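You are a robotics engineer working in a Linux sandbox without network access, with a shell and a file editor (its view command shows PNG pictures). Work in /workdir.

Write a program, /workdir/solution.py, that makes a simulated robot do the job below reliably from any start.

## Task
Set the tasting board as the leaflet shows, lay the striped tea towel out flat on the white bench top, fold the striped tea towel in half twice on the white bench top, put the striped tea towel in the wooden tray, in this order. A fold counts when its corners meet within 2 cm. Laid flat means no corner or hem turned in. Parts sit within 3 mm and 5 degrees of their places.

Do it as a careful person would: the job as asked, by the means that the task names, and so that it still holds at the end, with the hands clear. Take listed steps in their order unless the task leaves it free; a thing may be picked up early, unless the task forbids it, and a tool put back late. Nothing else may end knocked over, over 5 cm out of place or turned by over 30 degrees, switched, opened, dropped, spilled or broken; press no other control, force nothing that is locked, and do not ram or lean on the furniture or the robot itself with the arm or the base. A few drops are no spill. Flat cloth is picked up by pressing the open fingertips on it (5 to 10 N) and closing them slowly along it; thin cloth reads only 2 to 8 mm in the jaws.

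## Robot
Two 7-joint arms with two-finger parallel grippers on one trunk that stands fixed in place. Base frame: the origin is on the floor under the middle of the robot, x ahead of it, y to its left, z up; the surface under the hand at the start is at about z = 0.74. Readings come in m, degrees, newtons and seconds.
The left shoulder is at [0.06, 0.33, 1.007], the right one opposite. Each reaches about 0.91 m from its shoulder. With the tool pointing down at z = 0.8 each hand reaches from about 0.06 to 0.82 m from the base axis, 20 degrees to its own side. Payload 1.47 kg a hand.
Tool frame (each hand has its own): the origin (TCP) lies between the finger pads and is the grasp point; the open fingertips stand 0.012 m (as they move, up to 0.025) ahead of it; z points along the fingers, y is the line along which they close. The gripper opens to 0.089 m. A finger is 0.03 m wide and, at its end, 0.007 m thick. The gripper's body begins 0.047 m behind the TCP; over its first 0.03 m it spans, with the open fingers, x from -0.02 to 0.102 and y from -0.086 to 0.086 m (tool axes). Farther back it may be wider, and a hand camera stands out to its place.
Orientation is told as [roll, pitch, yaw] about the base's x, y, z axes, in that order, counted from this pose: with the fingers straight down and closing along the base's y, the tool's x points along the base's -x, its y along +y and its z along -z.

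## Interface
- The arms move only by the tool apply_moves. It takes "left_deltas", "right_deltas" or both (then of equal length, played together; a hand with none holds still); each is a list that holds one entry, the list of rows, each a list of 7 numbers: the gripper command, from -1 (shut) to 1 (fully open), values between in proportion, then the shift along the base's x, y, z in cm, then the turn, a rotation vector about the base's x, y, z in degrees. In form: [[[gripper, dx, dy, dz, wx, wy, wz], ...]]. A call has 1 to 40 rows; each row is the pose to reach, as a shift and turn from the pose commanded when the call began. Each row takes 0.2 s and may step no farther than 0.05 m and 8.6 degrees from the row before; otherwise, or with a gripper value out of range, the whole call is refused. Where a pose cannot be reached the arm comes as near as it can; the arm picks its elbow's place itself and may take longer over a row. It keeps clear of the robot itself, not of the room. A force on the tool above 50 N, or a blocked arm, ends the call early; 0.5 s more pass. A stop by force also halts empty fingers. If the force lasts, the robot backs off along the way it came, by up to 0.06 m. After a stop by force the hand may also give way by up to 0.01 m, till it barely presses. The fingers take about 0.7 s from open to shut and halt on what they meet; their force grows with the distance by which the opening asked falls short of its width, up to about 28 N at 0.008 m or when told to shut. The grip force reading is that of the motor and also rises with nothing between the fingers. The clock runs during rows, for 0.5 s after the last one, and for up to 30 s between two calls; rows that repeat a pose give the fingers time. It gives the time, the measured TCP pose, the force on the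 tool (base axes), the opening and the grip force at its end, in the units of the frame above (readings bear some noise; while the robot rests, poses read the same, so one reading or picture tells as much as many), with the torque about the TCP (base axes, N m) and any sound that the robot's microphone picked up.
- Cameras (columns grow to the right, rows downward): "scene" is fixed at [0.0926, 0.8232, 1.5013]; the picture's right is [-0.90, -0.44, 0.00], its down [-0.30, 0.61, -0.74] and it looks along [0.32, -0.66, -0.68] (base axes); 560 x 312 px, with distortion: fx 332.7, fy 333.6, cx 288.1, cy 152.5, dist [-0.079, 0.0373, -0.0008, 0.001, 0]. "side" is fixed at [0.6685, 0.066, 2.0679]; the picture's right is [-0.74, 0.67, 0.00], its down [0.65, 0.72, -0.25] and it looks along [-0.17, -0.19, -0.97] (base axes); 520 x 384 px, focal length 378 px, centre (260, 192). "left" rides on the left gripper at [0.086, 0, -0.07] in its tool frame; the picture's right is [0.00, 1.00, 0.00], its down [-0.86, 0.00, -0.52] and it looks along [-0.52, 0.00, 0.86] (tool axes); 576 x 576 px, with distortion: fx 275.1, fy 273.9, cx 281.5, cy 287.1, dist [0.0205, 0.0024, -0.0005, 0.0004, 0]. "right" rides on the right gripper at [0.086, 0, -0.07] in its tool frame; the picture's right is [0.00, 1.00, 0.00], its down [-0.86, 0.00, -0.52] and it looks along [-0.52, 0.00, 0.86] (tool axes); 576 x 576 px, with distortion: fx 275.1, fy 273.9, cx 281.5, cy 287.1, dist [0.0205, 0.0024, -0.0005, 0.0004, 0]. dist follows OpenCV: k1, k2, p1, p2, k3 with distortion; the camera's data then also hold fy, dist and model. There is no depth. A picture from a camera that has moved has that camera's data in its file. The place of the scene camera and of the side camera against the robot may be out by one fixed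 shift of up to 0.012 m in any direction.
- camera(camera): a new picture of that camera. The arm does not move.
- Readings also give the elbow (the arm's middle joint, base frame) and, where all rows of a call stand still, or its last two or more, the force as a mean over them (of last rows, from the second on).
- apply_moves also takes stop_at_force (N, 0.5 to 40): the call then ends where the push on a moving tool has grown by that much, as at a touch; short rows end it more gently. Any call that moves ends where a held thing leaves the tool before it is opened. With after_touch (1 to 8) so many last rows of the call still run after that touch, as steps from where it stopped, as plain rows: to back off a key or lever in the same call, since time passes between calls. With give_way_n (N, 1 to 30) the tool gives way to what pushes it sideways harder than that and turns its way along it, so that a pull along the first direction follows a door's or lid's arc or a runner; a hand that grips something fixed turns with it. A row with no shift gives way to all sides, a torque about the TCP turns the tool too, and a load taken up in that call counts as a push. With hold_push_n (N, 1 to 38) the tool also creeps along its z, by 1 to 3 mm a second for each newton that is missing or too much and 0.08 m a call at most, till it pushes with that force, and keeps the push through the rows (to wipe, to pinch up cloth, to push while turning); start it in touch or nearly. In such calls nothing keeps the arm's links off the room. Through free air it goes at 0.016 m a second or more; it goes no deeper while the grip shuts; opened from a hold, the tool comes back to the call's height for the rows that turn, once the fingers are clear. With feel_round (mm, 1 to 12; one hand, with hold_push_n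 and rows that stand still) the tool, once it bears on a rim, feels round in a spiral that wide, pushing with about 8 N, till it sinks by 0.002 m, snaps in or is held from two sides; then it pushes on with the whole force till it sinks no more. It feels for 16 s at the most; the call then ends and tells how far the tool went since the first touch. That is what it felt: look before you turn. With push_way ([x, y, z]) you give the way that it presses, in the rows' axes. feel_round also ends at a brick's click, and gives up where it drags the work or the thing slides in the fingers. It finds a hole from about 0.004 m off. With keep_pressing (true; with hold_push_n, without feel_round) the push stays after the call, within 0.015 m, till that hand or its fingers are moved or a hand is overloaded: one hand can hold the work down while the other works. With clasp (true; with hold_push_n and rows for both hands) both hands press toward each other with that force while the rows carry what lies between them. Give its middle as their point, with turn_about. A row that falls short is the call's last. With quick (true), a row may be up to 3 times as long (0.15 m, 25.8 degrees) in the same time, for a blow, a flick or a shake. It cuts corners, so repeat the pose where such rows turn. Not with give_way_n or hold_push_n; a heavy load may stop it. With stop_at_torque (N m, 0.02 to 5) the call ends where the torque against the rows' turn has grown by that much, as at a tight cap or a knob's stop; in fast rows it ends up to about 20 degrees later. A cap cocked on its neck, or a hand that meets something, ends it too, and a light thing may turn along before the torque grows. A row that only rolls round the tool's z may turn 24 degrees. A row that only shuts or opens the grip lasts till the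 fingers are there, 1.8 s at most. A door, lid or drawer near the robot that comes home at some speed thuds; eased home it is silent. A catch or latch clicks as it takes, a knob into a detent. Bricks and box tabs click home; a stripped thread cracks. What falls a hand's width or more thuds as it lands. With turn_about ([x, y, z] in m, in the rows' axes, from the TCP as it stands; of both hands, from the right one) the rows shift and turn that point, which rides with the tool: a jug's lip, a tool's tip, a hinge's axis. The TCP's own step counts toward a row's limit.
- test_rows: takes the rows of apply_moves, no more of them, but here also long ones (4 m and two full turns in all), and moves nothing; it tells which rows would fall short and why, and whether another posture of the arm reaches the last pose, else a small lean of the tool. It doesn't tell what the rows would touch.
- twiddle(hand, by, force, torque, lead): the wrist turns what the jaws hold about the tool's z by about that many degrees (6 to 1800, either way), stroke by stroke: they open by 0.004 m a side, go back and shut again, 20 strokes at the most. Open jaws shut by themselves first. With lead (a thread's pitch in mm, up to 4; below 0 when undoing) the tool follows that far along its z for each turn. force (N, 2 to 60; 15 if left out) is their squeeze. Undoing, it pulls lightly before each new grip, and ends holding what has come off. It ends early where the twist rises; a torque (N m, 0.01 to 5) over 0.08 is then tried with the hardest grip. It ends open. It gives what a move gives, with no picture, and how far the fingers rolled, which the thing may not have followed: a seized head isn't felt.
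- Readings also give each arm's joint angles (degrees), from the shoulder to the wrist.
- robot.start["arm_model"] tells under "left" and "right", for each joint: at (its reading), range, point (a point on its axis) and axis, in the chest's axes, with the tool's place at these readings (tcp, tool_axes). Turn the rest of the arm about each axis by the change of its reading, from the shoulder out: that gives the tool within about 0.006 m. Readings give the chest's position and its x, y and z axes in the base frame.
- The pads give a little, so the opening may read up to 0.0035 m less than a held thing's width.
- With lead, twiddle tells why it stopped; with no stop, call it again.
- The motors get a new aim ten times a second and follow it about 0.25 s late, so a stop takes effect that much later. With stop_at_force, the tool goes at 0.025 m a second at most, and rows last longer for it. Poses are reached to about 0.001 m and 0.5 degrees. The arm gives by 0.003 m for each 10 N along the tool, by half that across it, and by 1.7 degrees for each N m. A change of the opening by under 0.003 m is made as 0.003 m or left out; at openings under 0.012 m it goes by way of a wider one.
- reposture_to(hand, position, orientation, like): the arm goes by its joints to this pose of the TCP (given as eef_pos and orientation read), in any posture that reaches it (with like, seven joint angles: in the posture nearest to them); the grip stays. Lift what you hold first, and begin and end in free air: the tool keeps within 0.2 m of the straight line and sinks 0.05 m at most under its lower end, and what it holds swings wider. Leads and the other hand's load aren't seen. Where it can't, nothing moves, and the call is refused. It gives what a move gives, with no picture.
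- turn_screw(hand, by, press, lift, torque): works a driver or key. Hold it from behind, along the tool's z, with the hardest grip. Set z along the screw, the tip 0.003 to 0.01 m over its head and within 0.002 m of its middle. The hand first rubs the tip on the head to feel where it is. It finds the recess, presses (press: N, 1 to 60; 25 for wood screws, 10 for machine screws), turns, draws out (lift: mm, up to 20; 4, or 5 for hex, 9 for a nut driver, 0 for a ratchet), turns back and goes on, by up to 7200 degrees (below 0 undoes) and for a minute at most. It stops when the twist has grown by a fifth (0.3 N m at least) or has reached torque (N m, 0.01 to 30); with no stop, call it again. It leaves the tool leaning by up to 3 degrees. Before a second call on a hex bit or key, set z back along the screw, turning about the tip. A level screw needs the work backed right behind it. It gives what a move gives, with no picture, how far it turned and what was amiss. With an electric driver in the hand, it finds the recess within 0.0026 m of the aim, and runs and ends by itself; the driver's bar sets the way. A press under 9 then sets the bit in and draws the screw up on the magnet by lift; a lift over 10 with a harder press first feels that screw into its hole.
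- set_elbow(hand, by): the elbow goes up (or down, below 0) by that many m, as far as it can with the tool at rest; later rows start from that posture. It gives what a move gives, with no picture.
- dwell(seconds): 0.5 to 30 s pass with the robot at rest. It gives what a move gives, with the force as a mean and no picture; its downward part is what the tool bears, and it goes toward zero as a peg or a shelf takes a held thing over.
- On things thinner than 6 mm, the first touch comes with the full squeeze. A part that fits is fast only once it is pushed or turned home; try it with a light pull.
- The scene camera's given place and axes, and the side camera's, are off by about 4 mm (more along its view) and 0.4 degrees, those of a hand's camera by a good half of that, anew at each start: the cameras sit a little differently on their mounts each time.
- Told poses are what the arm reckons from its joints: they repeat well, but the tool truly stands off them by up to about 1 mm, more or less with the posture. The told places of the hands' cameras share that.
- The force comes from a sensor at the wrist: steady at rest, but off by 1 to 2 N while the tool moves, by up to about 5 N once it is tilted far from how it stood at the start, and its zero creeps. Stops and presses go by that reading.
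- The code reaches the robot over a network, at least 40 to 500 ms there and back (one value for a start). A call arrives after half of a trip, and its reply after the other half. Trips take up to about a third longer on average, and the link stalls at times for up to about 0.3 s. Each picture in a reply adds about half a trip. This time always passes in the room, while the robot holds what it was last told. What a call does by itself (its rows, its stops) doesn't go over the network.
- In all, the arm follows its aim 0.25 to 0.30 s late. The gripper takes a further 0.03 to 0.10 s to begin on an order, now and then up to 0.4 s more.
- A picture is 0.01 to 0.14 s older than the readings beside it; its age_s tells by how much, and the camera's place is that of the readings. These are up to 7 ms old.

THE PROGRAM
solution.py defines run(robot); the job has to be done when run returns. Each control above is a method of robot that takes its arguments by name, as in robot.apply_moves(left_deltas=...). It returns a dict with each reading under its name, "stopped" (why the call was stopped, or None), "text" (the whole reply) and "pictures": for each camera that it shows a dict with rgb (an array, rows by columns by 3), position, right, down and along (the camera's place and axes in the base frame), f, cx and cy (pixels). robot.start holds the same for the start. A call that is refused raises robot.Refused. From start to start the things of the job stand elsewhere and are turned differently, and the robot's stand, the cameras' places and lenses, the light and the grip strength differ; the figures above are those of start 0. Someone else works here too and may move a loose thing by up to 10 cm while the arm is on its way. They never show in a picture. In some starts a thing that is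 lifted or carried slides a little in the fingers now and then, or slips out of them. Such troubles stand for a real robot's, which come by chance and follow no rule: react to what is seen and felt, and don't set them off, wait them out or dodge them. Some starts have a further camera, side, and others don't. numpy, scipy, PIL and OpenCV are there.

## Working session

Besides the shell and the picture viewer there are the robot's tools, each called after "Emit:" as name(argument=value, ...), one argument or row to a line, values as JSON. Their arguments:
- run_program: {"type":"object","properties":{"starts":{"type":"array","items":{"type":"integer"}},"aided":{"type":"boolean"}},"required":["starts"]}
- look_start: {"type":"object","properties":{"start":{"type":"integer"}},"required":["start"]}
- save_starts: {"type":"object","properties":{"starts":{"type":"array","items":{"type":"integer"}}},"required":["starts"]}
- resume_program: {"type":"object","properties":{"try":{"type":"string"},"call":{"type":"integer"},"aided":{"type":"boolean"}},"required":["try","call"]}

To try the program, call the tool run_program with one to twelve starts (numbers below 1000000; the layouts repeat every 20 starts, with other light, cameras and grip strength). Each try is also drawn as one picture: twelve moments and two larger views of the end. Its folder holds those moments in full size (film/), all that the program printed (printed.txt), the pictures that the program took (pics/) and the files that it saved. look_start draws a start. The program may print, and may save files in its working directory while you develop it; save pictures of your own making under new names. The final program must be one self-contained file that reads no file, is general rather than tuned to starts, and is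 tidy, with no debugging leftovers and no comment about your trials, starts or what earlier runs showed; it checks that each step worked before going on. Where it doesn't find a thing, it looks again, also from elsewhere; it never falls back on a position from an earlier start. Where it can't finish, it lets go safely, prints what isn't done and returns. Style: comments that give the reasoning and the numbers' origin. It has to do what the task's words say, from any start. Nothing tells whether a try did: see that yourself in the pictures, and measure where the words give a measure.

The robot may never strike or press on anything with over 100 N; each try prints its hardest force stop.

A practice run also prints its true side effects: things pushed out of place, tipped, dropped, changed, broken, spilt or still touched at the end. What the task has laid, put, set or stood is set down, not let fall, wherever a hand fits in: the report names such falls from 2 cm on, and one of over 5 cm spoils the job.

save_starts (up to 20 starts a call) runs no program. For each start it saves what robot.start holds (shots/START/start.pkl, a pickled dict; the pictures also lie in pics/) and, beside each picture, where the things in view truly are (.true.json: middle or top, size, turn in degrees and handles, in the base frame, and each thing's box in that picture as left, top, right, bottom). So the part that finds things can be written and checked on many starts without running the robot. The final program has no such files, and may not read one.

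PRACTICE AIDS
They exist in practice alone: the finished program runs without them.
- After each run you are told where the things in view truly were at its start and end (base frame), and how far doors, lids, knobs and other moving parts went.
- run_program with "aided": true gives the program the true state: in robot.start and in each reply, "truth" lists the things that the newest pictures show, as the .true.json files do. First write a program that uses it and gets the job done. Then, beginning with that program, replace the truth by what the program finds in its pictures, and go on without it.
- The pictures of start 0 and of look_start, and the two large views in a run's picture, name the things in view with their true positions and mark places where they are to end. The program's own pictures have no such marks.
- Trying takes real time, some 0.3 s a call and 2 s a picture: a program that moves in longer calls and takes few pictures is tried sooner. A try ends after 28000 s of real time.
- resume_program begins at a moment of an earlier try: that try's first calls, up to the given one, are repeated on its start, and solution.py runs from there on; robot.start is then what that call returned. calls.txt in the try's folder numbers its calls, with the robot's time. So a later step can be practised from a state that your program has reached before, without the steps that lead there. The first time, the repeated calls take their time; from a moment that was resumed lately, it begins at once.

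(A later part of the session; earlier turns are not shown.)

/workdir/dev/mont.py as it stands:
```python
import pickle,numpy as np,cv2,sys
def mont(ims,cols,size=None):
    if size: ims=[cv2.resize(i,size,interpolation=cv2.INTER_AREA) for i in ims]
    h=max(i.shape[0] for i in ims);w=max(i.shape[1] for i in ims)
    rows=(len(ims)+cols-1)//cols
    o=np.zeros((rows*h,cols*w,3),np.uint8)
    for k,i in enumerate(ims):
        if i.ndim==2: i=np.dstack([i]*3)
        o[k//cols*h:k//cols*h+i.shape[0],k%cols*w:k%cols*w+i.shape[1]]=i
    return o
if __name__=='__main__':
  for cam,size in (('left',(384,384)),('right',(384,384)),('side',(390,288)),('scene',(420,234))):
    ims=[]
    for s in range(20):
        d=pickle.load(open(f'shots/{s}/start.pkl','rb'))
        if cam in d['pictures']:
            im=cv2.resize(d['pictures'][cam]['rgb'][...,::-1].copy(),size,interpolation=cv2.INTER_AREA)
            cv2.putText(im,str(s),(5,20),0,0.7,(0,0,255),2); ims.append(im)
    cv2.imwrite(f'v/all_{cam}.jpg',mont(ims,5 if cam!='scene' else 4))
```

```bash
cd /workdir; cat src/50_towel_see.py src/60_cloth.py
```

```text
# ---------------------------------------------------------------------------- seeing the towel

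# The towel, measured lying flat: the stripes run along its length; each edge band is blue.
TOWEL_LENGTH, TOWEL_WIDTH = 0.395, 0.294
STRIPE_PERIOD, WHITE_STRIPE, EDGE_BANDS = 0.038, 0.0125, (0.026, 0.016)


class Tip:
    """A point that sticks out of the towel's outline.

    match is near 1 where the stripes round it are those of a corner lying open.
    """

    def __init__(self, xy, inward, match, along=None, band=None):
        self.xy, self.inward, self.match, self.along, self.band = xy, inward, match, along, band
        self.is_corner = match > 0.7


class TowelView:
    """The towel's blue stripes and outline in a plan of the bench."""

    def __init__(self, plan):
        self.plan = plan
        colour = plan.colour
        # Lit folds still have twice as much blue as red; the bluest shadows have 1.3 times.
        blue = (colour[..., 2] > 1.6 * colour[..., 0]) & (colour[..., 2] > 0.25) & plan.seen
        blue = plan.opened(blue, 0.003)
        blobs = plan.outlines(plan.closed(blue, 0.031))   # bridges the white stripes
        self.found = bool(blobs) and area_of(blobs[0]) > 0.002
        if self.found:
            self.outline = blobs[0]
            self.mask = plan.filled(self.outline)
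            self.blue = blue & self.mask
            self.area = area_of(self.outline)
            self.centre = plan.xy[self.mask].mean(0)
            self.whole = plan.shows_all(self.outline)

    def rectangle(self):
        """The rectangle that most of the outline lies on; its yaw is that of its shorter side."""
        def block(p):
            return Block(p[:2], BENCH_Z, p[2:4], np.degrees(p[4]))

        first = Block.round_outline(self.outline, BENCH_Z)
        fit = least_squares(lambda p: block(p).beside(self.outline) / 0.0015,
                            [*first.xy, *(first.size - 0.002), np.radians(first.yaw)],
                            x_scale=0.002, loss="cauchy")
        return block(fit.x)

    def gap_to(self, places):
        """How far each place is from the outline."""
        return np.linalg.norm(self.outline - np.asarray(places)[:, None], axis=2).min(1)

    def tips(self):
        """The outline's convex points, each tried against the pattern of a corner."""
        line, reach = self.outline, int(0.024 / self.plan.cell)
        chord = (np.roll(line, reach, 0) + np.roll(line, -reach, 0)) / 2
        jut = np.linalg.norm(chord - line, axis=1) * self.plan.sample(self.mask, chord)
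        tips = []
        for i in np.argsort(-jut):
            if jut[i] < 0.0075:
                break
            if all(dist(line[i], t.xy) > 0.022 for t in tips):
                tips.append(self._as_corner(line[i], unit(chord[i] - line[i])))
        return tips

    def _as_corner(self, xy, inward):
        # A patch of 45 by 62 mm from the corner on takes in the edge band, the first white
        # stripe and part of the next blue one; a 10 mm margin round it has to be bare bench.
        u, v = (a.ravel() for a in np.meshgrid(np.arange(-0.0085, 0.045, 0.003),
                                               np.arange(-0.0085, 0.062, 0.003)))
        shifts = np.stack(np.meshgrid(*[np.arange(-0.004, 0.0041, 0.002)] * 2), -1).reshape(-1, 2)
        best = Tip(xy, inward, 0.0)
        for band in EDGE_BANDS:
            inside = (u > 0) & (v > 0)
            stripe = inside & ((v < band) | ((v - band) % STRIPE_PERIOD > WHITE_STRIPE))
            parts = (stripe, inside & ~stripe, (u < 0) & (v > 0), v < 0)
            for side in (1, -1):
                for turn in np.arange(-28.0, 29.0, 4.0):
                    along = direction(heading(inward) - 45 * side + turn)
                    across = side * left_of(along)
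                    patch = np.outer(u, along) + np.outer(v, across)
                    right = self.plan.sample(self.blue, xy + shifts[:, None] + patch) == stripe
                    score = np.prod([right[:, part].mean(1) for part in parts], axis=0)
                    k = np.argmax(score)
                    if score[k] > best.match:
                        best = Tip(xy + shifts[k], unit(along + across), score[k], along, band)
        return best if best.match > 0.5 else Tip(xy, inward, best.match)


# ---------------------------------------------------------------------------- holding cloth

TOUCH_Z = 0.7665      # the TCP's height with nearly shut fingertips on a layer of cloth
HANG_Z = 1.18         # the towel's length hangs free from here
HOLDING = 0.0011      # empty jaws read less, a doubled layer 0.002 or more
PARKED = Pose((0.33, 0.55), 1.02, 200)   # the left hand, out of the right one's way and view


class Slipped(Exception):
    """The cloth is not in every hand that should have it."""


class Line:
    """Two hands on a line, with their fingers closing across it.

    flips: each hand's yaw against the line's heading, which points from the right hand to the left.
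    """

    def __init__(self, middle, heading, span, flips):
        self.middle, self.heading, self.span, self.flips = np.array(middle), heading, span, flips

    def but(self, **changes):
        return Line(**{**vars(self), **changes})

    def upright(self, z, gap):
        way = direction(self.heading)
        return {h: Pose(self.middle + side * self.span / 2 * way, z, self.heading + self.flips[h], gap=gap)
                for h, side in zip(HANDS, (1, -1))}

    def holding(self, z):
        """Shut hands, leaned as little as reach and the room between them call for."""
        way = direction(self.heading)
        for splay in range(0, 31, 5):
            poses = {}
            for (hand, pose), side in zip(self.upright(z, 0.0).items(), (-1, 1)):
                outward = unit(pose.xy - SHOULDER[hand])
                poses[hand] = in_reach(hand, pose.but(lean=splay * unit(side * way + 0.7 * outward)))
            if room_between(*poses.values()) > 0.012:
                break
        return poses


def turns_freely(hand, pose):
    return abs(pose.yaw - mid_yaw(hand, pose.xy)) < 162


class ClothHands:
    """Pinching, lifting and laying cloth."""

    def __init__(self, bench):
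        self.bench, self.arms = bench, bench.arms

    def pinch_choices(self, hand, pose):
        """The pose at each pitch that the arm can take; a roll would lift one finger off the cloth."""
        for pitch in (0, 7, -7, 14, -14, 21, -21, 28, -28):
            pitched = pose.but(lean=pitch * direction(pose.yaw), z=pose.z + 0.0002 * abs(pitch))
            if (turns_freely(hand, pose) and NEAREST < stretch(hand, pitched) < FARTHEST + 0.012
                    and self.bench.clearance(hand_points(pitched)) > 0.002):
                yield abs(pitch), pitched

    def plan_pinch(self, left, right, gap, then=()):
        """The line and the most upright poses to pinch these two spots; None if there are none.

        then: the middles and headings that the line has to take afterwards.
        """
        line = Line((left + right) / 2, heading(left - right), dist(left, right), None)
        plans = []
        for flips in ((180, 0), (0, 0), (180, 180), (0, 180), (-180, 0), (180, 360), (0, 360)):
            line = line.but(flips=dict(zip(HANDS, flips)))
            later = [line.but(middle=m, heading=h).holding(0.95) for m, h in then]
            if all(room_between(*poses.values()) > 0.005 and all(map(turns_freely, HANDS, poses.values()))
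                   for poses in later):
                choices = [list(self.pinch_choices(h, p)) for h, p in line.upright(TOUCH_Z, gap).items()]
                plans += [(cost_l + cost_r, line, {"left": l, "right": r})
                          for cost_l, l in choices[0] for cost_r, r in choices[1]
                          if room_between(l, r) > 0.015]
        return min(plans, key=lambda p: p[0])[1:] if plans else None

    def approach(self, poses):
        """Each hand turns to its yaw while it is still well apart from the other one."""
        if len(poses) == 2:
            way = unit(poses["left"].xy - poses["right"].xy)
            for hand, side in (("right", -1), ("left", 1)):
                self.bench.travel({hand: poses[hand].but(xy=poses[hand].xy + 0.05 * side * way, z=0.9)})
        else:
            self.bench.travel({h: p.but(z=CLEAR_Z) for h, p in poses.items()})
        self.arms.move({h: [p.but(z=0.85), p.but(z=p.z + 0.012)] for h, p in poses.items()}, step=0.02, rest=1)

    def pinch(self, poses, push=7):
        """Presses the open fingertips on the cloth and shuts them slowly along it."""
        self.approach(poses)
        # The fingers are only told a row at a time if the rows differ in place, too.
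        shares = (1, 1, 1, 1, 0.85, 0.7, 0.55, 0.4, 0.25, 0, 0, 0)
        self.arms.play({h: [self.arms.pose[h].but(gap=poses[h].gap * share,
                                                  xy=self.arms.pose[h].xy + (0.0002 * (k % 2) * (k > 3), 0))
                            for k, share in enumerate(shares)] for h in poses}, hold_push_n=push)
        log('pinched',*[self.arms.gap(h) for h in poses])

    def follow(self, stations, step=0.03, rest=0, **options):
        """Takes the holding hands through these poses; raises Slipped if one is empty then."""
        self.arms.move({h: [s[h] for s in stations] for h in stations[0]}, step, 6.0, rest, **options)
        if any(self.arms.gap(h) < HOLDING for h in stations[0]):
            log('SLIPPED',*[self.arms.gap(h) for h in stations[0]])
            raise Slipped

    def raised(self, hands, by):
        return {h: in_reach(h, self.arms.pose[h].but(z=self.arms.pose[h].z + by)) for h in hands}

    def release(self, hands, gap=0.045):
        self.arms.grip({h: gap for h in hands})
        self.arms.move(self.raised(hands, 0.04), step=0.02)
```

```bash
cd /workdir; cat src/70_towel.py; cat dev/f1.py dev/draw.py dev/dbg.py
```

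```text
# ---------------------------------------------------------------------------- the towel

class TowelWork:
    def __init__(self, bench):
        self.bench, self.arms, self.hands = bench, bench.arms, ClothHands(bench)
        # The towel has room only with its length along x, between the tray and the board.
        self.right = bench.tray.corners[:, 1].max()
        width = bench.board.corners[:, 1].min() - self.right
        self.near = bench.edge + 0.022
        self.lane = np.array([self.near + TOWEL_LENGTH / 2, self.right + min(width / 2, 0.18)])
        self.known = []   # where corners were left that no longer look like corners

    def look(self, middle=None, yaw=180, z=1.14):
        """The towel from above, by the right hand's camera."""
        self.bench.rise(HANDS)
        if dist(self.arms.pose["left"].xy, PARKED.xy) > 0.01:
            aside = self.arms.pose["left"]
            self.bench.travel({"left": aside.but(xy=aside.xy + 0.06 * unit(PARKED.xy - aside.xy), z=0.92)})
            self.bench.travel({"left": PARKED})
        middle = self.lane if middle is None else middle
        view = None
        for aside in ((-0.1, 0.25), (0.0, -0.3), (-0.15, 0.0), (0.0, 0.0)):
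            pic = self.bench.look_at("right", middle - 0.03 * direction(yaw), z, yaw)
            seen = TowelView(Plan(pic, BENCH_Z + 0.002, middle, 0.4))
            view = seen if seen.found else view
            if seen.found and seen.whole:
                break
            middle = seen.centre if seen.found else self.lane + aside
            z = max(z, 1.17)
        if view is None:
            raise Failed("the towel was not found")
        dlook(self,view)
        return view

    # ---- laying it out

    def spread_out(self):
        for _ in range(9):
            view = self.look()
            faults = self.faults(view)
            log('faults',faults)
            if faults is not None and faults.max() < 0.009:
                return
            try:
                if not (faults is not None and self.lay_again(view, faults) or self.take_pair(view)):
                    self.drag(view)
            except Slipped:
                self.put_down()
        raise Failed("the towel does not lie flat")

    def faults(self, view):
        """How far the near corners, the far ones and the hems are drawn in; None if it isn't spread."""
        shape = view.rectangle()
        if view.area < 0.8 * TOWEL_LENGTH * TOWEL_WIDTH or abs(shape.axes[1, 0]) < 0.85:
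            return None
        short = np.maximum((TOWEL_WIDTH, TOWEL_LENGTH) - shape.size, 0.0)
        corners = shape.corners
        hems = view.gap_to(np.linspace(corners, np.roll(corners, 1, 0), 9)[1:-1].reshape(-1, 2))
        corners = view.gap_to(corners[np.argsort(corners[:, 0])])
        return np.array([corners[:2].max(), corners[2:].max(), hems.max(), *short])

    def lay_again(self, view, faults):
        """Takes the near hem of a spread towel and lays it anew."""
        shape = view.rectangle()
        along = shape.axes[1] * np.sign(shape.axes[1, 0])
        corners = sorted(sorted(shape.corners, key=lambda c: c[0])[:2], key=lambda c: -c[1])
        spots = []
        for corner, across in zip(corners, (-left_of(along), left_of(along))):
            # A corner that is turned in is taken where the cloth now ends.
            tip = view.outline[np.argmin((view.outline - corner) @ (along + across))]
            corner = corner if dist(tip, corner) < 0.006 else tip
            spots.append(corner + PAR['depth'] * along + PAR['side'] * across)
        plan = self.hands.plan_pinch(*spots, PAR['gap'], [(self.lane, 90.0)])
        if plan:
            self.lay_from(*plan, sound=faults[0] < 0.012)
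        return bool(plan)

    def corners_of(self, view):
        tips = view.tips()
        for xy in self.known:
            nearest = min(tips, key=lambda t: dist(t.xy, xy), default=None)
            if nearest and dist(nearest.xy, xy) < 0.05:
                nearest.is_corner = True
        return tips

    def take_pair(self, view):
        """Takes two corners that are a short hem apart or, failing that, a diagonal."""
        tips = self.corners_of(view)
        pairs = []
        for a in tips:
            for b in tips:
                apart = dist(a.xy, b.xy)
                if a.xy[1] > b.xy[1] and a.is_corner and b.is_corner and 0.25 < apart < 0.305:
                    pairs.append((2.0 + a.match + b.match, a, b))
                elif a.xy[1] > b.xy[1] and apart > 0.42:
                    pairs.append((apart, a, b))
        for _, a, b in sorted(pairs, key=lambda p: -p[0]):
            plan = self.hands.plan_pinch(a.xy + 0.02 * a.inward, b.xy + 0.02 * b.inward, 0.04,
                                         [(self.lane, 90.0)])
            log('pair',a.xy,b.xy,a.match,b.match,bool(plan)); dwhich(self,a.xy,b.xy)
            if plan:
                self.lay_from(*plan, sound=False)
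                return True
        return False

    def lay_from(self, line, poses, sound):
        """Lifts the towel by two spots, draws it taut between them and lays it down again.

        Sound corners go back to the near side, the same face up. Others go to the far side,
        which leaves the hem that hung free within reach for the next time.
        """
        hands = self.hands
        self.known = []
        hands.pinch(poses)
        hands.follow([hands.raised(HANDS, 0.04)], step=0.02, rest=2)
        held = line.but(middle=(self.near + 0.08, self.lane[1]), heading=90.0)
        halfway = line.but(middle=(line.middle + held.middle) / 2, heading=(line.heading + 90.0) / 2)
        hands.follow([line.holding(0.92), halfway.holding(1.06), held.holding(HANG_Z)], rest=2)
        hands.follow([held.but(span=0.49).holding(HANG_Z)], stop_at_force=2.5)
        held = held.but(span=dist(*(self.arms.pose[h].xy for h in HANDS)) - 0.003)
        log('span',held.span,'sound',sound)
        if held.span > 0.3:
            # From a diagonal hang two triangles, 0.235 deep; it is laid along the bench's front.
            drop, y = (0.235, self.right + 0.23) if held.span > 0.41 else (TOWEL_WIDTH, self.lane[1])
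            track = [(drop + 0.04, drop + 0.02), (drop - 0.02, drop - 0.03), (0.05, 0.035), (0.025, 0.005)]
        elif sound:
            y, track = self.lane[1], [(0.418, 0.405), (0.358, 0.355), (0.058, 0.035), (0.018, 0.003)]
        else:
            start = max(-0.045, 0.19 - self.near)
            y, track = self.lane[1], [(start, 0.415), (start, 0.345), (0.108, 0.255), (0.338, 0.035), (0.378, 0.008)]
        stations = [held.but(middle=(self.near + x, y)).holding(TOUCH_Z + up) for x, up in track]
        hands.follow(stations[:1], step=0.025, rest=5)
        hands.follow(stations[1:])
        if sound and held.span < 0.3 and PAR['rel']=='press':
            P=dict(self.arms.pose)
            self.arms.play({h:[p]*3+[p.but(gap=g,xy=p.xy-[g/2,0]) for g in (0.013,0.019,0.025,0.031,0.037,0.037)] for h,p in P.items()},hold_push_n=3)
            self.arms.move(hands.raised(HANDS,0.04),step=0.02)
        else:
            hands.release(HANDS)
        self.known = [stations[-1][h].xy for h in HANDS]

    def drag(self, view):
        """Hangs the towel from one spot and draws it out: what trails farthest is a corner."""
        hands = self.hands
        tips = sorted(self.corners_of(view), key=lambda t: -t.is_corner - t.match / 4 - 4 * dist(t.xy, view.centre))
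        spots = [(t.xy + 0.02 * t.inward, t.is_corner) for t in tips] + [(view.centre, False)]
        for spot, is_corner in spots:
            yaws = mid_yaw("right", spot) + np.array([0, 30, -30, 60, -60, 90, -90])
            choices = [c for yaw in yaws for c in hands.pinch_choices("right", Pose(spot, TOUCH_Z, yaw, gap=0.05))]
            if choices and spot[0] > self.bench.edge + 0.015:
                break
        else:
            raise Failed("the hand cannot get at the towel")
        pose = min(choices, key=lambda c: c[0])[1]
        log('drag',spot,is_corner); dwhich(self,spot)
        self.known = []
        hands.pinch({"right": pose})
        hands.follow([hands.raised(["right"], 0.04)], step=0.02, rest=2)
        # The longest free stretch of the bench runs from behind the tray to before the board.
        ends = [np.array([self.near + 0.35, self.right + 0.05]), np.array([self.near + 0.05, self.right + 0.47])]
        start, end = sorted(ends, key=lambda e: dist(e, spot))
        stations = [(spot, 0.9), (start + 0.08 * (end - start), 1.2), (start + 0.2 * (end - start), 1.13),
                    (start + 0.9 * (end - start), 0.82), (end, 0.785)]
        stations = [{"right": in_reach("right", Pose(xy, z, pose.yaw, gap=0.0))} for xy, z in stations]
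        hands.follow(stations[:2], step=0.04, rest=3)
        hands.follow(stations[2:], step=0.035)
        hands.release(["right"])
        self.known = [end] if is_corner else []
        self.dragged_to = end

    def put_down(self):
        """After a slip: lowers what a hand still holds over the lane and lets go."""
        holding = [h for h in HANDS if self.arms.gap(h) >= HOLDING]
        for hand in HANDS:
            if hand not in holding and holding:
                pose = self.arms.pose[hand]
                self.arms.move({hand: in_reach(hand, pose.but(
                    xy=pose.xy + (0.0, 0.2 if hand == "left" else -0.2), z=max(pose.z, 1.02)))})
        for hand in holding:
            pose = self.arms.pose[hand]
            xy = np.clip(pose.xy, self.lane - (0.1, 0.05), self.lane + (0.1, 0.05))
            self.arms.move({hand: [in_reach(hand, pose.but(xy=xy, z=z)) for z in (max(pose.z, 0.85), 0.81)]}, step=0.03)
            self.hands.release([hand])
PAR={}
def run(robot):
    S=Spy(robot); A=Arms(S); B=Bench(A)
    rng=np.random.default_rng(int(1e4*(A.pose['left'].xy.sum()+A.pose['right'].z)))
    PAR.update(depth=0.015,side=0.016,gap=0.04,rel=rng.choice(['plain','press'])); log(PAR)
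    try:
        B.survey(); BoardSetter(B).run()
        W=TowelWork(B); log('TOWEL call',S.n,'near',W.near,'lane',W.lane,'right',W.right)
        _pickle.dump((B.tray.__dict__,B.board.__dict__,B.edge,[b.__dict__ for b in B.leaflet],[(p.kind.name,p.xy,p.foot_z) for p in B.parts],A.mount),open('bench.pkl','wb'))
        W.spread_out()
    except Exception as e:
        import traceback; log(traceback.format_exc())
def draw_view(V,tips=(),C=None,extra=(),txt=''):
    P=V.plan; o=np.clip(P.colour*190,0,255).astype(np.uint8)[...,::-1].copy(); o[~P.seen]//=2
    o=np.ascontiguousarray(o[::-1,::-1]); H,W=o.shape[:2]
    px=lambda q:(int(W-1-(q[1]-P.low[1])/P.cell),int(H-1-(q[0]-P.low[0])/P.cell))
    for t in tips:
        cv2.line(o,px(t.xy),px(t.xy+0.015*t.inward),(0,255,0),2); cv2.putText(o,f'{100*t.match:.0f}',px(t.xy-0.022*t.inward+[-.006,.012]),0,0.6,(0,110,0) if not t.is_corner else (200,0,200),2)
    if C is not None:
        for k,c in enumerate(C): cv2.circle(o,px(c),4,(0,0,255),-1); cv2.putText(o,str(k),px(c),0,0.7,(0,0,255),2)
    for q in extra: cv2.circle(o,px(q),10,(255,255,255),2)
    o=o[130:-130,70:-70].copy(); cv2.putText(o,txt,(3,o.shape[0]-8),0,0.8,(0,0,255),2)
    return o
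def tw(W):
    t=truth({'truth':W.arms.robot.truth},'striped tea towel'); return t[0] if t else None
def tsum(W):
    t=tw(W)
    if not t: return ''
    C=np.array(t['own_corners']); S=[dist(C[i,:2],C[j,:2]) for i,j in ((0,1),(2,3),(1,2),(3,0),(0,2),(1,3))]
    return f"open {t['lies_open']} top {t['top_z']} d{[int(round(1e3*x)) for x in S]} z{[int(round(1e3*z-740)) for z in C[:,2]]}".replace(', ',' ')
_K=[0]
def dlook(W,V):
    _K[0]+=1; t=tw(W)
    cv2.imwrite(f'o{_K[0]:02d}.jpg',draw_view(V,W.corners_of(V) if V.area<0.1 else (),t and t['own_corners'],txt=str(t and t['lies_open'])))
    log('LOOK',_K[0],'call',W.arms.robot.n,tsum(W),'area',V.area,'' if V.whole else 'NOT WHOLE')
def dwhich(W,*spots):
    t=tw(W)
    if t:
        C=np.array(t['own_corners'])[:,:2]
        log('   is',*[f'c{np.argmin(np.linalg.norm(C-s,axis=1))}@{1e3*np.linalg.norm(C-s,axis=1).min():.0f}' for s in spots])

# ---------------- development only ----------------
import time as _time, pickle as _pickle
_T0=_time.time(); _LOG=[]; _N=[0]
def log(*a):
    with open('log.txt','a') as f: f.write(' '.join(np.array2string(x,precision=4,suppress_small=True) if isinstance(x,np.ndarray) else (f'{x:.4g}' if isinstance(x,float) else str(x)) for x in a)+'\n')
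def truth(r,name): return [t for t in (r.get('truth') or []) if t['name']==name]
class Spy:
    def __init__(s,robot):
        s.r=robot; s.start=robot.start; s.Refused=robot.Refused; s.n=0; s.truth=robot.start.get('truth')
        if 'left_eef_pos' not in s.start: s.start={**s.start,**s.dwell(seconds=0.5)}
    def __getattr__(s,name):
        f=getattr(s.r,name)
        def g(**kw):
            r=f(**kw); s.n+=1
            if r.get('truth'): s.truth=r['truth']
            if name=='camera':
                c=kw['camera']; p=r['pictures'][c]
                _pickle.dump({'pic':{k:v for k,v in p.items() if k!='rgb'},'truth':r.get('truth'),'r':{k:v for k,v in r.items() if k not in('pictures','truth','text')}},open(f'c{s.n:03d}_{c}.pkl','wb'))
                log(f'  #{s.n} camera {c}')
            elif name=='test_rows':
                if 'fall short' in r['text']: log(f'  #{s.n} test',r['text'][:260])
            else:
                hs=[h for h in HANDS if h+'_deltas' in kw] or ([kw['hand']] if 'hand' in kw else [])
                extra=[l for l in r['text'].split('\n') if not l.startswith(('clock','left_','right_','chest','left joints','right joints'))]
                o={k:v for k,v in kw.items() if 'deltas' not in k}
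                t=truth(r,'striped tea towel')
                log(f"  #{s.n} {r['clock']:.1f}s/{_time.time()-_T0:.0f} {name[:5]}",o or '',*[f"{h[0]} n{len(kw.get(h+'_deltas',[[]])[0])} {r[h+'_eef_pos']} {r[h+'_orientation']} F{r.get(h+'_mean force') or r[h+'_force']} g{r[h+'_finger_gap']}/{r[h+'_gripper_force']} J{[int(j) for j in r[h+'_joint angles']]}" for h in hs],*[e[:230] for e in extra], ('\n        T '+str(t[0]['own_corners'])+' '+str(t[0]['lies_open'])+' '+str(t[0]['top_z'])) if t and globals().get('LOGT') else '')
            return r
        return g
TN={'brewing cup':'brewing cup','lid':'china lid','bowl':'tasting bowl'}
def near(A,kind,xy):
    T=[t for t in A.robot.truth or [] if t['name']==TN[kind.name]]
    if T:
        t=min(T,key=lambda t:dist(t['centre'][:2],xy)); log('      true',np.array(t['centre'][:2])-xy,'foot',t['foot_top_z'][0],'tilt',t['tilt'])
def tlog(S):
    for t in S.truth or []:
        if t['name'] in('tasting board','brewing cup','china lid','tasting bowl'): log('   true',t['name'],t['centre'],t.get('yaw'),t.get('tilt'),t.get('foot_top_z'))
```

```bash
cd /workdir; cat src/20_camera.py src/35_bench.py; cat dev/x6.py dev/lg.sh dev/vw.py
```

```text
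# ---------------------------------------------------------------------------- pictures

def project(pic, points):
    """Pixels of base-frame points (OpenCV's lens model); NaN behind the camera."""
    d = np.asarray(points, float) - pic["position"]
    depth = d @ pic["along"]
    depth = np.where(depth > 1e-3, depth, np.nan)
    x, y = (d @ pic["right"]) / depth, (d @ pic["down"]) / depth
    if pic.get("dist") is not None:
        k1, k2, p1, p2, k3 = pic["dist"]
        r2 = x * x + y * y
        gain = 1 + r2 * (k1 + r2 * (k2 + r2 * k3))
        x, y = (x * gain + 2 * p1 * x * y + p2 * (r2 + 2 * x * x),
                y * gain + p1 * (r2 + 2 * y * y) + 2 * p2 * x * y)
    return np.stack([pic["cx"] + pic["f"] * x, pic["cy"] + pic.get("fy", pic["f"]) * y], -1)


def camera_axes(pic):
    return np.column_stack([pic["right"], pic["down"], pic["along"]])


def remounted(pic, mount):
    """The picture with its camera shifted (m) and turned (rad) by mount, in its own axes."""
    right, down, along = (camera_axes(pic) @ Rotation.from_rotvec(mount[3:]).as_matrix()).T
    return {**pic, "position": pic["position"] + camera_axes(pic) @ mount[:3],
            "right": right, "down": down, "along": along}


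def fit_mount(views, z):
    """How the camera sits on its mount, and where some spots at height z truly are.

    Each view is a picture and where it puts the spots; the right mount makes the views agree.
    """
    def places(mount):
        for pic, spots in views:
            true = remounted(pic, mount)
            rays = np.column_stack([spots, np.full(len(spots), z)]) - pic["position"]
            rays = rays @ camera_axes(pic) @ camera_axes(true).T
            yield true["position"][:2] + rays[:, :2] * (z - true["position"][2]) / rays[:, 2:]

    def disagreement(mount):
        seen = np.array(list(places(mount)))
        # Spots are good to 0.4 mm; the mount is said to be off by 2.5 mm and 0.25 degrees.
        return np.concatenate([(seen - seen.mean(0)).ravel() / 0.0004,
                               mount[:3] / 0.0025, mount[3:] / np.radians(0.25)])

    mount = least_squares(disagreement, np.zeros(6), x_scale=0.002, loss="soft_l1").x
    return mount, np.mean(list(places(mount)), 0)


def unobstructed(pic, uv):
    """Pixels of a hand camera that its fingers, what they hold and the gripper leave free."""
    u, v = uv[..., 0], uv[..., 1]
    if pic["gap"] > 0.08:
        free = (v < 330) | ((u > 192) & (u < 374) & (v < 495))
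    else:
        free = v < 296
    return free & (u > 1) & (u < 574) & (v > 1)


class Plan:
    """A hand camera's picture redrawn as seen from straight above, true to scale at height z.

    Rows run along x and columns along y. The colours are divided by the bench top's, which
    takes out the light and the colour cast.
    """

    def __init__(self, pic, z, centre=None, reach=0.45, cell=0.001):
        if centre is None:
            centre = pic["position"][:2] + 0.12 * unit(pic["along"][:2])
        self.pic, self.z, self.cell = pic, z, cell
        self.low = np.asarray(centre, float) - reach
        xs, ys = (np.arange(a, a + 2 * r, cell) for a, r in zip(self.low, np.broadcast_to(reach, 2)))
        self.xy = np.stack(np.meshgrid(xs, ys, indexing="ij"), -1)
        uv = project(pic, np.dstack([self.xy, np.full(self.xy.shape[:2], z)]))
        uv = np.nan_to_num(uv, nan=-9.0).astype(np.float32)
        self.seen = unobstructed(pic, uv)
        self.colour = cv2.remap(balanced(pic), uv[..., 0], uv[..., 1], cv2.INTER_LINEAR,
                                borderMode=cv2.BORDER_REPLICATE)

    def sample(self, image, xy):
        """The image's values at base-frame places, from the nearest cell."""
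        index = np.rint((np.asarray(xy) - self.low) / self.cell).astype(int)
        return image[np.clip(index[..., 0], 0, image.shape[0] - 1),
                     np.clip(index[..., 1], 0, image.shape[1] - 1)]

    def disc(self, diameter):
        size = 2 * int(diameter / self.cell / 2) + 1
        return cv2.getStructuringElement(cv2.MORPH_ELLIPSE, (size, size))

    def closed(self, mask, diameter):
        return cv2.morphologyEx(mask.astype(np.uint8), cv2.MORPH_CLOSE, self.disc(diameter)) > 0

    def opened(self, mask, diameter):
        return cv2.morphologyEx(mask.astype(np.uint8), cv2.MORPH_OPEN, self.disc(diameter)) > 0

    def outlines(self, mask):
        """Each blob's outline in base-frame metres, the largest blob first."""
        found, _ = cv2.findContours(mask.astype(np.uint8), cv2.RETR_EXTERNAL, cv2.CHAIN_APPROX_NONE)
        found = sorted(found, key=cv2.contourArea, reverse=True)
        return [self.low + self.cell * c[:, 0, ::-1] for c in found]

    def filled(self, outline):
        mask = np.zeros(self.seen.shape, np.uint8)
        cells = np.rint((outline - self.low) / self.cell).astype(np.int32)[:, ::-1]
        return cv2.fillPoly(mask, [np.ascontiguousarray(cells)], 1) > 0

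    def shows_all(self, outline):
        """Whether the picture shows some 5 mm all round this outline."""
        round_it = outline[:, None] + 0.005 * np.array([[1, 0], [-1, 0], [0, 1], [0, -1]])
        inside = (round_it > self.low).all() and (round_it < self.xy[-1, -1]).all()
        return bool(inside and self.sample(self.seen, round_it).all())


def balanced(pic):
    """The picture divided by the bench top's colour: the commonest bright, nearly grey one."""
    if "balanced" not in pic:
        rgb = pic["rgb"].astype(np.float32) + 1.0
        pixels = rgb[:296:3, ::3].reshape(-1, 3)
        tint = pixels[:, 2] / pixels[:, 0]
        grey = pixels[(tint > 0.62) & (tint < 1.25)]
        grey = grey if len(grey) > 500 else pixels
        bright = grey[grey.sum(1) >= np.percentile(grey.sum(1), 55)]
        pic["balanced"] = rgb / np.median(bright, axis=0)
    return pic["balanced"]


def area_of(outline):
    return cv2.contourArea(outline.astype(np.float32))


class Part:
    def __init__(self, kind, xy, foot_z):
        self.kind, self.xy, self.foot_z = kind, xy, foot_z

    @property
    def block(self):
        return Block(self.xy, self.foot_z + self.kind.height, radius=0.0295)


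class Bench:
    """Where things stand, as last seen, and the looks that keep it up to date."""

    def __init__(self, arms):
        self.arms = arms
        self.tray = self.board = self.edge = self.leaflet = None
        self.parts = []

    def blocks(self, without=None):
        known = [self.tray, self.board, *(self.leaflet or [])]
        return [b for b in known if b] + [p.block for p in self.parts if p is not without]

    def clearance(self, points, without=None):
        return min([b.clearance(points) for b in self.blocks(without)], default=1.0)

    def rise(self, hands, z=CLEAR_Z):
        """Lifts these hands straight up, if they are lower than z."""
        low = {h: in_reach(h, self.arms.pose[h].but(z=z)) for h in hands
               if self.arms.pose[h].z < z - 0.005}
        if low:
            self.arms.move(low)

    def travel(self, poses, rest=0):
        """Takes empty hands to these poses, over everything that stands on the bench."""
        self.rise(poses)
        for z in np.arange(CLEAR_Z, 1.09, 0.035):
            ways = {h: [in_reach(h, p.but(z=max(p.z, z))) for p in (self.arms.pose[h], goal)]
                    for h, goal in poses.items()}
            if all(self.clearance(hand_points(a.toward(b, t))) > 0.01
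                   for a, b in ways.values() for t in np.linspace(0.1, 0.9, 9)):
                break
        self.arms.move({h: way + [in_reach(h, poses[h])] for h, way in ways.items()}, rest=rest)

    def look_at(self, hand, xy, z, yaw):
        """A picture with xy some 12 degrees off straight down, mid-way in the free field."""
        ahead = CAMERA_OUT - 0.21 * (z + CAMERA_UP - BENCH_Z)
        self.travel({hand: Pose(xy + ahead * direction(yaw), z, yaw)}, rest=2)
        return self.arms.picture(hand)

    def survey(self):
        # Both cameras turn inward: that is the short way round from the start, at a height
        # above the leaflet.
        self.arms.move({h: in_reach(h, p.but(z=1.08, gap=FULL_GAP)) for h, p in self.arms.pose.items()})
        self.travel({"left": Pose((0.43, 0.12), 1.08, 90), "right": Pose((0.43, -0.42), 1.08, 270)}, 2)
        self.find_tray(self.arms.picture("right"))
        for count, pic in enumerate(self.left_views()):
            if count and self.board and self.edge and self.leaflet and self.all_parts_seen():
                break
        if not (self.board and self.edge):
            raise Failed("the board or the bench's edge was not found")
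        # With no leaflet in sight, nothing behind the board counts as free.
        self.leaflet = self.leaflet or [Block(self.board.xy + (0.29, 0.0), 1.0, (0.3, 0.6))]

    def left_views(self):
        """Pictures of the left part of the bench from ever new places, each taken in."""
        for xy, z, yaw in (((0.43, 0.12), 1.08, 90), ((0.43, 0.36), 1.08, 90), ((0.55, 0.25), 1.06, 30),
                           ((0.42, -0.05), 1.04, 90), ((0.35, 0.2), 1.0, 180), ((0.35, 0.42), 1.0, 180),
                           ((0.58, 0.4), 1.03, 180), ((0.56, 0.12), 1.03, 180)):
            self.travel({"left": Pose(xy, z, yaw)}, rest=2)
            pic = self.arms.picture("left")
            self.board = find_board(pic) or self.board
            self.edge = self.edge or find_front_edge(pic, self.tray)
            if self.board:
                self.leaflet = self.leaflet or find_leaflet(pic, self.board)
            if self.leaflet:
                self.note_parts(pic)
            yield pic

    def find_tray(self, pic):
        for y in (-0.55, -0.35, -0.6, -0.45):
            tray, whole = find_tray(pic)
            if whole:
                self.tray = tray
                return
            pic = self.look_at("right", tray.xy if tray else np.array([0.45, y]), 1.08,
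                               self.arms.pose["right"].yaw)
        raise Failed("the tray was not found")

    def note_parts(self, pic, centre=None, reach=0.45):
        """Takes in the loose parts that this picture shows."""
        for kind in (BOWL, CUP, LID):
            for xy in find_rings(pic, kind, BENCH_Z, centre, reach):
                # The leaflet has prints of all parts: whatever is seen through it is not there.
                sight = np.linspace(pic["position"], (*xy, BENCH_Z + kind.rim), 30)
                if self.board.beside(xy) > 0.01 and all(b.clearance(sight) > 0 for b in self.leaflet):
                    self.note(Part(kind, xy, BENCH_Z))

    def note(self, part):
        """A part replaces whatever was thought to stand in its place."""
        self.parts = [p for p in self.parts
                      if dist(p.xy, part.xy) > 0.04 or p.foot_z + 0.03 < part.foot_z] + [part]

    def all_parts_seen(self):
        kinds = [p.kind for p in self.parts]
        return CUP in kinds and LID in kinds and kinds.count(BOWL) >= 3
BXY=(0.696,-0.11)
def spread(x):
    C=x.corners(); return max(dist(a,b) for a in C for b in C)
def L(c,th,z,d,yl,gap=0,ln=0,tl=0):
    u=direction(th)
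    return {'left':fit_reach('left',Pose(c+u*d/2,z,th+yl,-u*ln+tl*left_of(u),gap)),'right':fit_reach('right',Pose(c-u*d/2,z,th,u*ln,gap))}
def pinch(x,G,jam,push=7):
    A=x.A
    x.go({h:p.but(z=0.779+0.0002*np.linalg.norm(p.lean)) for h,p in G.items()},step=0.02)
    P={h:A.pose[h] for h in G}
    A.play({h:[p]*4+[p.but(gap=p.gap*t,xy=p.xy+[0.0002*(k%2),0]) for k,t in enumerate((0.85,0.7,0.55,0.4,0.25,0,0,0),1)] for h,p in P.items()},hold_push_n=push)
    log('PINCH',{h:A.gap(h) for h in G})
    for h in G:
        for k in range(2):
            if A.gap(h)>jam:
                p=A.pose[h]; y=p.axes[:2,1]*(1 if k else -1)
                A.play({h:[p.but(gap=0.022),p.but(gap=0.022,lean=p.lean+6*y,z=p.z+0.001),p.but(gap=0.022,lean=p.lean+12*y,z=p.z+0.002),p.but(gap=0.0,lean=p.lean+12*y,z=p.z+0.002),p.but(gap=0.0,lean=p.lean+6*y,z=p.z+0.002),p.but(gap=0,z=p.z+0.002)]})
                log('UNJAM',h,A.gap(h))
    x.go({h:fit_reach(h,A.pose[h].but(z=A.pose[h].z+0.04)) for h in G},step=0.02,rest=2)
    log('LIFTED',{h:A.gap(h) for h in G})
def run(robot):
    x=X(robot); A=x.A; x.k=3; e=x.edge; cy=x.cy
    x.look()
    C=x.corners(); m=C[:,:2].mean(0)
    o=np.argsort(C[:,0]); u=left_of(unit(C[o[2:],:2].mean(0)-C[o[:2],:2].mean(0)))
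    w=0.195; d=w-0.036; c=m-u*w/2; th=heading(u); log('th',th)
    G=L(c,th,0.765,d,180,0.066,7); x.reach2(G); pinch(x,G,0.007); A.picture('left'); A.picture('right')
    x.go(L(c,th,0.93,d,180,0,7),step=0.025,rest=1); log('hang2',x.corners()); A.picture('left')
    c=np.array([e+0.18,cy-0.02]); a=np.array([1.,0])
    x.go(L(c-0.1*a,90,0.93,d,180,0,7),step=0.025,rest=3)
    W=[L(c+t*a,90,z,d,180,0,7) for t,z in ((-0.03,0.885),(0.045,0.80),(0.075,0.777))]
    x.go({h:[w[h] for w in W] for h in HANDS},step=0.02); log('laid2',x.corners())
    A.play({h:[A.pose[h].but(gap=0.04)]*2 for h in HANDS})
    x.look(); log('end2',x.corners(),spread(x))
    pts=x.V.outline; right=pts[np.abs(pts[:,0]-x.V.centre[0])<0.01,1].min()
    G={'right':Pose([x.V.centre[0],right+0.018],0.765,180,gap=0.05)}
    x.go({'right':G['right'].but(z=0.84)}); A.picture('right'); pinch(x,G,0.012); A.picture('right')
    p=A.pose['right']
    t=np.array([x.bx-0.16,x.by-0.36]); b=np.array([0,1.])
    x.go({'right':[p.but(xy=[t[0],p.xy[1]-0.03],z=0.84),p.but(xy=t+0.1*b,z=0.84)]},step=0.02); log('hang3',x.corners()); A.picture('right'); A.picture('scene')
    x.go({'right':[p.but(xy=t+k*b,z=z) for k,z in ((0.0,0.83),(-0.085,0.785))]},step=0.02); log('laid3',x.corners())
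    A.play({'right':[A.pose['right'].but(gap=0.04)]*2}); x.go({'right':A.pose['right'].but(z=0.88)}); x.go({'right':Pose(t,0.98,180)}); A.picture('right'); log('end3',x.corners(),spread(x),x.tw()['lies_open'],x.tw()['top_z'])
#!/bin/bash
# prints the non-call lines of a log, arrays joined
for r in /workdir/runs/$1*; do echo "--- $(basename $r)"; python3 - "$r/log.txt" <<'P'
import sys,re
t=open(sys.argv[1]).read()
t=re.sub(r'\n \[',' [',t); t=re.sub(r'\[ +','[',t); t=re.sub(r' +\]',']',t)
for l in t.split('\n'):
    if l.startswith('  #'):
        if re.search('passed its limit|out of reach|blocked|left the tool|fall short',l): print('   ',re.sub(r'J\[.*?\]|stops so far.*? N|\(the readings.*','',l)[:300])
    elif l and not l.startswith('        T'): print(re.sub(' +',' ',l)[:260])
P
done
#!/usr/bin/env python3
"""vw.py RUN cols scale names... -> v/a.jpg"""
import cv2,sys,glob,os,re
sys.path.insert(0,'/workdir/dev')
from mont import mont
runs=[]
for a in sys.argv[1].split(','):
    runs+=sorted(glob.glob('/workdir/runs/'+a+('' if '_start' in a else '_*')),key=lambda r:int(re.findall(r'start(\d+)',r)[0]))
cols=int(sys.argv[2]); sc=float(sys.argv[3])
ims=[]
for run in runs:
  for n in sys.argv[4:]:
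    for f in sorted(glob.glob(run+'/'+n+'.png')+glob.glob(run+'/'+n+'.jpg')):
        im=cv2.resize(cv2.imread(f),None,fx=sc,fy=sc,interpolation=cv2.INTER_AREA if sc<1 else cv2.INTER_CUBIC)
        cv2.putText(im,re.findall(r'start(\d+)',run)[0]+' '+os.path.basename(f)[:-4],(3,14),0,0.5,(0,0,255),1); ims.append(im)
cv2.imwrite(os.environ.get('O','/workdir/v/a.jpg'),mont(ims,cols),[1,88])
```

Emit:
run_program(
  starts=[1,2,3,9],
  aided=true,
)

```text
start 1: the program ran to its end; ended at 190 s after 88 calls; force stops 0; side effects: none; picture: runs/024_start1/film.png
truly, at the start (base frame, m): tasting board middle [0.505, 0.132, 0.749], turned -46.0 degrees; brewing cup middle [0.336, 0.132, 0.768], turned 135.0 degrees; china lid middle [0.234, 0.358, 0.754], turned -179.0 degrees; tasting bowl middle [0.438, 0.343, 0.759], turned 151.0 degrees; tasting bowl middle [0.344, 0.368, 0.759], turned 130.0 degrees; tasting bowl middle [0.338, 0.269, 0.759], turned -158.0 degrees; striped tea towel middle [0.433, -0.199, 0.756], its own corners [[0.332, -0.192, 0.741], [0.423, -0.214, 0.741], [0.531, -0.133, 0.741], [0.419, -0.15, 0.752]], 24% lying open; white bench top top [0.546, -0.16, 0.74], turned -90.0 degrees; towel tray top [0.386, -0.52, 0.745], turned -90.0 degrees; leaflet middle [0.742, 0.129, 0.873], turned -88.0 degrees; wooden tray middle [0.386, -0.52, 0.752], turned -90.0 degrees
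truly, at the end (base frame, m): tasting board middle [0.505, 0.131, 0.749], turned -46.0 degrees; brewing cup middle [0.505, 0.182, 0.779], turned 137.0 degrees; china lid middle [0.505, 0.181, 0.814], turned 168.0 degrees; tasting bowl middle [0.504, 0.081, 0.771], turned 105.0 degrees; tasting bowl middle [0.454, 0.133, 0.771], turned 134.0 degrees; tasting bowl middle [0.555, 0.129, 0.771], turned -168.0 degrees; striped tea towel middle [0.433, -0.199, 0.756], its own corners [[0.332, -0.192, 0.741], [0.423, -0.214, 0.741], [0.531, -0.133, 0.741], [0.419, -0.15, 0.752]], 24% lying open; white bench top top [0.546, -0.16, 0.74], turned -90.0 degrees; towel tray top [0.386, -0.52, 0.745], turned -90.0 degrees

start 2: the program ran to its end; ended at 204 s after 108 calls; force stops 0; side effects: none; picture: runs/024_start2/film.png
truly, at the start (base frame, m): tasting board middle [0.524, 0.218, 0.749], turned 111.0 degrees; brewing cup middle [0.6, 0.39, 0.768], turned -112.0 degrees; china lid middle [0.47, 0.443, 0.754], turned 97.0 degrees; tasting bowl middle [0.287, 0.215, 0.759], turned -52.0 degrees; tasting bowl middle [0.314, 0.353, 0.759], turned -100.0 degrees; tasting bowl middle [0.309, 0.104, 0.759], turned 147.0 degrees; striped tea towel middle [0.501, -0.055, 0.759], its own corners [[0.401, -0.017, 0.741], [0.473, -0.082, 0.741], [0.61, -0.013, 0.741], [0.494, 0.02, 0.741]], 24% lying open; white bench top top [0.596, -0.06, 0.74], turned -90.0 degrees; towel tray top [0.436, -0.42, 0.745], turned -90.0 degrees; wooden tray middle [0.436, -0.42, 0.752], turned -90.0 degrees; leaflet middle [0.781, 0.266, 0.873], turned -91.0 degrees
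truly, at the end (base frame, m): tasting board middle [0.525, 0.218, 0.749], turned 112.0 degrees; brewing cup middle [0.506, 0.171, 0.779], turned -139.0 degrees; china lid middle [0.505, 0.171, 0.814], turned 92.0 degrees; tasting bowl middle [0.571, 0.198, 0.771], turned -167.0 degrees; tasting bowl middle [0.48, 0.238, 0.771], turned -28.0 degrees; tasting bowl middle [0.545, 0.264, 0.771], turned 174.0 degrees; striped tea towel middle [0.501, -0.055, 0.759], its own corners [[0.401, -0.017, 0.741], [0.473, -0.082, 0.741], [0.61, -0.013, 0.741], [0.494, 0.02, 0.741]], 24% lying open; white bench top top [0.596, -0.06, 0.74], turned -90.0 degrees; towel tray top [0.436, -0.42, 0.745], turned -90.0 degrees

start 3: the program ran to its end; ended at 264 s after 152 calls; force stops 0; side effects: none; picture: runs/024_start3/film.png
truly, at the start (base frame, m): tasting board middle [0.583, 0.112, 0.749], turned 179.0 degrees; brewing cup middle [0.564, 0.255, 0.768], turned 172.0 degrees; china lid middle [0.415, 0.252, 0.754], turned 2.0 degrees; tasting bowl middle [0.383, -0.015, 0.759], turned -121.0 degrees; tasting bowl middle [0.432, 0.157, 0.759], turned 177.0 degrees; tasting bowl middle [0.25, 0.005, 0.759], turned -81.0 degrees; striped tea towel middle [0.526, -0.081, 0.757], its own corners [[0.446, -0.067, 0.741], [0.502, -0.118, 0.741], [0.645, -0.032, 0.741], [0.522, -0.014, 0.744]], 23% lying open; white bench top top [0.596, -0.16, 0.74], turned -90.0 degrees; towel tray top [0.436, -0.52, 0.745], turned -90.0 degrees; leaflet middle [0.799, 0.156, 0.873], turned -95.0 degrees; wooden tray middle [0.436, -0.52, 0.752], turned -90.0 degrees
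truly, at the end (base frame, m): tasting board middle [0.583, 0.113, 0.749], turned 179.0 degrees; brewing cup middle [0.618, 0.077, 0.779], turned 164.0 degrees; china lid middle [0.618, 0.077, 0.814], turned 4.0 degrees; tasting bowl middle [0.547, 0.148, 0.771], turned -94.0 degrees; tasting bowl middle [0.619, 0.147, 0.771], turned 134.0 degrees; tasting bowl middle [0.3, 0.016, 0.023], turned 45.0 degrees; striped tea towel middle [0.526, -0.081, 0.757], its own corners [[0.446, -0.067, 0.741], [0.502, -0.118, 0.741], [0.645, -0.032, 0.741], [0.522, -0.014, 0.744]], 23% lying open; white bench top top [0.596, -0.16, 0.74], turned -90.0 degrees; towel tray top [0.436, -0.52, 0.745], turned -90.0 degrees; leaflet middle [0.799, 0.156, 0.873], turned -95.0 degrees; wooden tray middle [0.436, -0.52, 0.752], turned -90.0 degrees

start 9: the program ran to its end; ended at 150 s after 90 calls; force stops 0; side effects: none; picture: runs/024_start9/film.png
truly, at the start (base frame, m): tasting board middle [0.669, 0.124, 0.749], turned -179.0 degrees; brewing cup middle [0.614, 0.273, 0.768], turned 154.0 degrees; china lid middle [0.581, 0.426, 0.754], turned 150.0 degrees; tasting bowl middle [0.5, 0.229, 0.759], turned -66.0 degrees; tasting bowl middle [0.512, 0.322, 0.759], turned 120.0 degrees; tasting bowl middle [0.473, 0.136, 0.759], turned -37.0 degrees; striped tea towel middle [0.608, -0.115, 0.758], its own corners [[0.53, -0.09, 0.741], [0.586, -0.147, 0.741], [0.713, -0.08, 0.741], [0.606, -0.015, 0.741]], 22% lying open; white bench top top [0.696, -0.11, 0.74], turned -90.0 degrees; towel tray top [0.536, -0.47, 0.745], turned -90.0 degrees; wooden tray middle [0.536, -0.47, 0.752], turned -90.0 degrees
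truly, at the end (base frame, m): tasting board middle [0.669, 0.124, 0.749], turned -179.0 degrees; brewing cup middle [0.706, 0.09, 0.779], turned 117.0 degrees; china lid middle [0.706, 0.089, 0.814], turned 150.0 degrees; tasting bowl middle [0.704, 0.16, 0.771], turned -169.0 degrees; tasting bowl middle [0.632, 0.159, 0.771], turned 105.0 degrees; tasting bowl middle [0.634, 0.089, 0.771], turned -13.0 degrees; striped tea towel middle [0.608, -0.115, 0.758], its own corners [[0.53, -0.09, 0.741], [0.586, -0.147, 0.741], [0.713, -0.08, 0.741], [0.606, -0.015, 0.741]], 22% lying open; white bench top top [0.696, -0.11, 0.74], turned -90.0 degrees; towel tray top [0.536, -0.47, 0.745], turned -90.0 degrees
```

```bash
cd /workdir; for r in runs/024_*; do echo "--- $r"; grep -v '^  #' $r/log.txt | tail -22 | cut -c1-220; done
```

```text
--- runs/024_start1
PUT bowl True [ 0.0001 -0.0001] seat moved [ 0.0002 -0.0009]
      true [-0.0008 -0.001 ] foot 0.752 tilt 0
touch 0.0005
PUT bowl True [-0.0002 -0.0003] seat moved [-0.0002 -0.0003]
      true [-0.0006 -0.0006] foot 0.752 tilt 0
TOWEL call 83 near 0.2234 lane [ 0.4209 -0.226 ] right -0.406
LOOK 1 call 88 open 0.24 top 0.788 d[94 113 135 97 208 64] z[1 1 1 12] area 0.02552 
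faults None
Traceback (most recent call last):
  File "solution.py", line 1490, in run
    W.spread_out()
    ~~~~~~~~~~~~^^
  File "solution.py", line 1277, in spread_out
    self.drag(view)
    ~~~~~~~~~^^^^^^
  File "solution.py", line 1376, in drag
    tips = sorted(self.corners_of(view), key=lambda t: -t.is_corner - t.match / 4 - 4 * dist(t.xy, view.centre))
  File "solution.py", line 1376, in <lambda>
    tips = sorted(self.corners_of(view), key=lambda t: -t.is_corner - t.match / 4 - 4 * dist(t.xy, view.centre))
                                                       ^^^^^^^^^^^^
TypeError: The numpy boolean negative, the `-` operator, is not supported, use the `~` operator or the logical_not function instead.

--- runs/024_start2
PUT bowl True [ 0.0007 -0.0004] seat moved [ 0.0001 -0.0005]
      true [0.0001 0.0005] foot 0.752 tilt 0
touch -0.0007
PUT bowl True [0.0009 0.0001] seat moved [ 0.0004 -0.0006]
      true [-0.0009  0.0008] foot 0.752 tilt 0
TOWEL call 103 near 0.2247 lane [ 0.4222 -0.1253] right -0.3053
LOOK 1 call 108 open 0.24 top 0.806 d[97 121 153 100 209 104] z[1 1 1 1] area 0.02595 
faults None
Traceback (most recent call last):
  File "solution.py", line 1490, in run
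    W.spread_out()
    ~~~~~~~~~~~~^^
  File "solution.py", line 1277, in spread_out
    self.drag(view)
    ~~~~~~~~~^^^^^^
  File "solution.py", line 1376, in drag
    tips = sorted(self.corners_of(view), key=lambda t: -t.is_corner - t.match / 4 - 4 * dist(t.xy, view.centre))
  File "solution.py", line 1376, in <lambda>
    tips = sorted(self.corners_of(view), key=lambda t: -t.is_corner - t.match / 4 - 4 * dist(t.xy, view.centre))
                                                       ^^^^^^^^^^^^
TypeError: The numpy boolean negative, the `-` operator, is not supported, use the `~` operator or the logical_not function instead.

--- runs/024_start3
      true [0.0008 0.0002] foot 0.752 tilt 0
touch 0.0045
touch 0.004
touch 0.0041
touch 0.0042
touch 0.0033
PUT bowl False [0. 0.] seat moved [-0.0004  0.0001]
      true [ 0.0012 -0.0009] foot 0.748 tilt 13
touch 0.0032
Traceback (most recent call last):
  File "solution.py", line 1487, in run
    B.survey(); BoardSetter(B).run()
                ~~~~~~~~~~~~~~~~~~^^
  File "solution.py", line 733, in run
    self.set_part(step)
    ~~~~~~~~~~~~~^^^^^^
  File "solution.py", line 775, in set_part
    part = self.choose(step)
  File "solution.py", line 812, in choose
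    raise Failed(f"no {step.kind.name} was found")
<run_path>.Failed: no bowl was found

--- runs/024_start9
PUT bowl True [0.0004 0.0004] seat moved [-0.0001 -0.0005]
      true [-0.0008  0.0009] foot 0.752 tilt 0
touch 0.0004
PUT bowl True [0.0005 0.0007] seat moved [0.0003 0.0001]
      true [-0.0012  0.0009] foot 0.752 tilt 0
TOWEL call 85 near 0.3715 lane [ 0.569  -0.1746] right -0.3546
LOOK 1 call 90 open 0.22 top 0.793 d[80 125 144 107 183 134] z[1 1 1 1] area 0.02161 
faults None
Traceback (most recent call last):
  File "solution.py", line 1490, in run
    W.spread_out()
    ~~~~~~~~~~~~^^
  File "solution.py", line 1277, in spread_out
    self.drag(view)
    ~~~~~~~~~^^^^^^
  File "solution.py", line 1376, in drag
    tips = sorted(self.corners_of(view), key=lambda t: -t.is_corner - t.match / 4 - 4 * dist(t.xy, view.centre))
  File "solution.py", line 1376, in <lambda>
    tips = sorted(self.corners_of(view), key=lambda t: -t.is_corner - t.match / 4 - 4 * dist(t.xy, view.centre))
                                                       ^^^^^^^^^^^^
TypeError: The numpy boolean negative, the `-` operator, is not supported, use the `~` operator or the logical_not function instead.
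```

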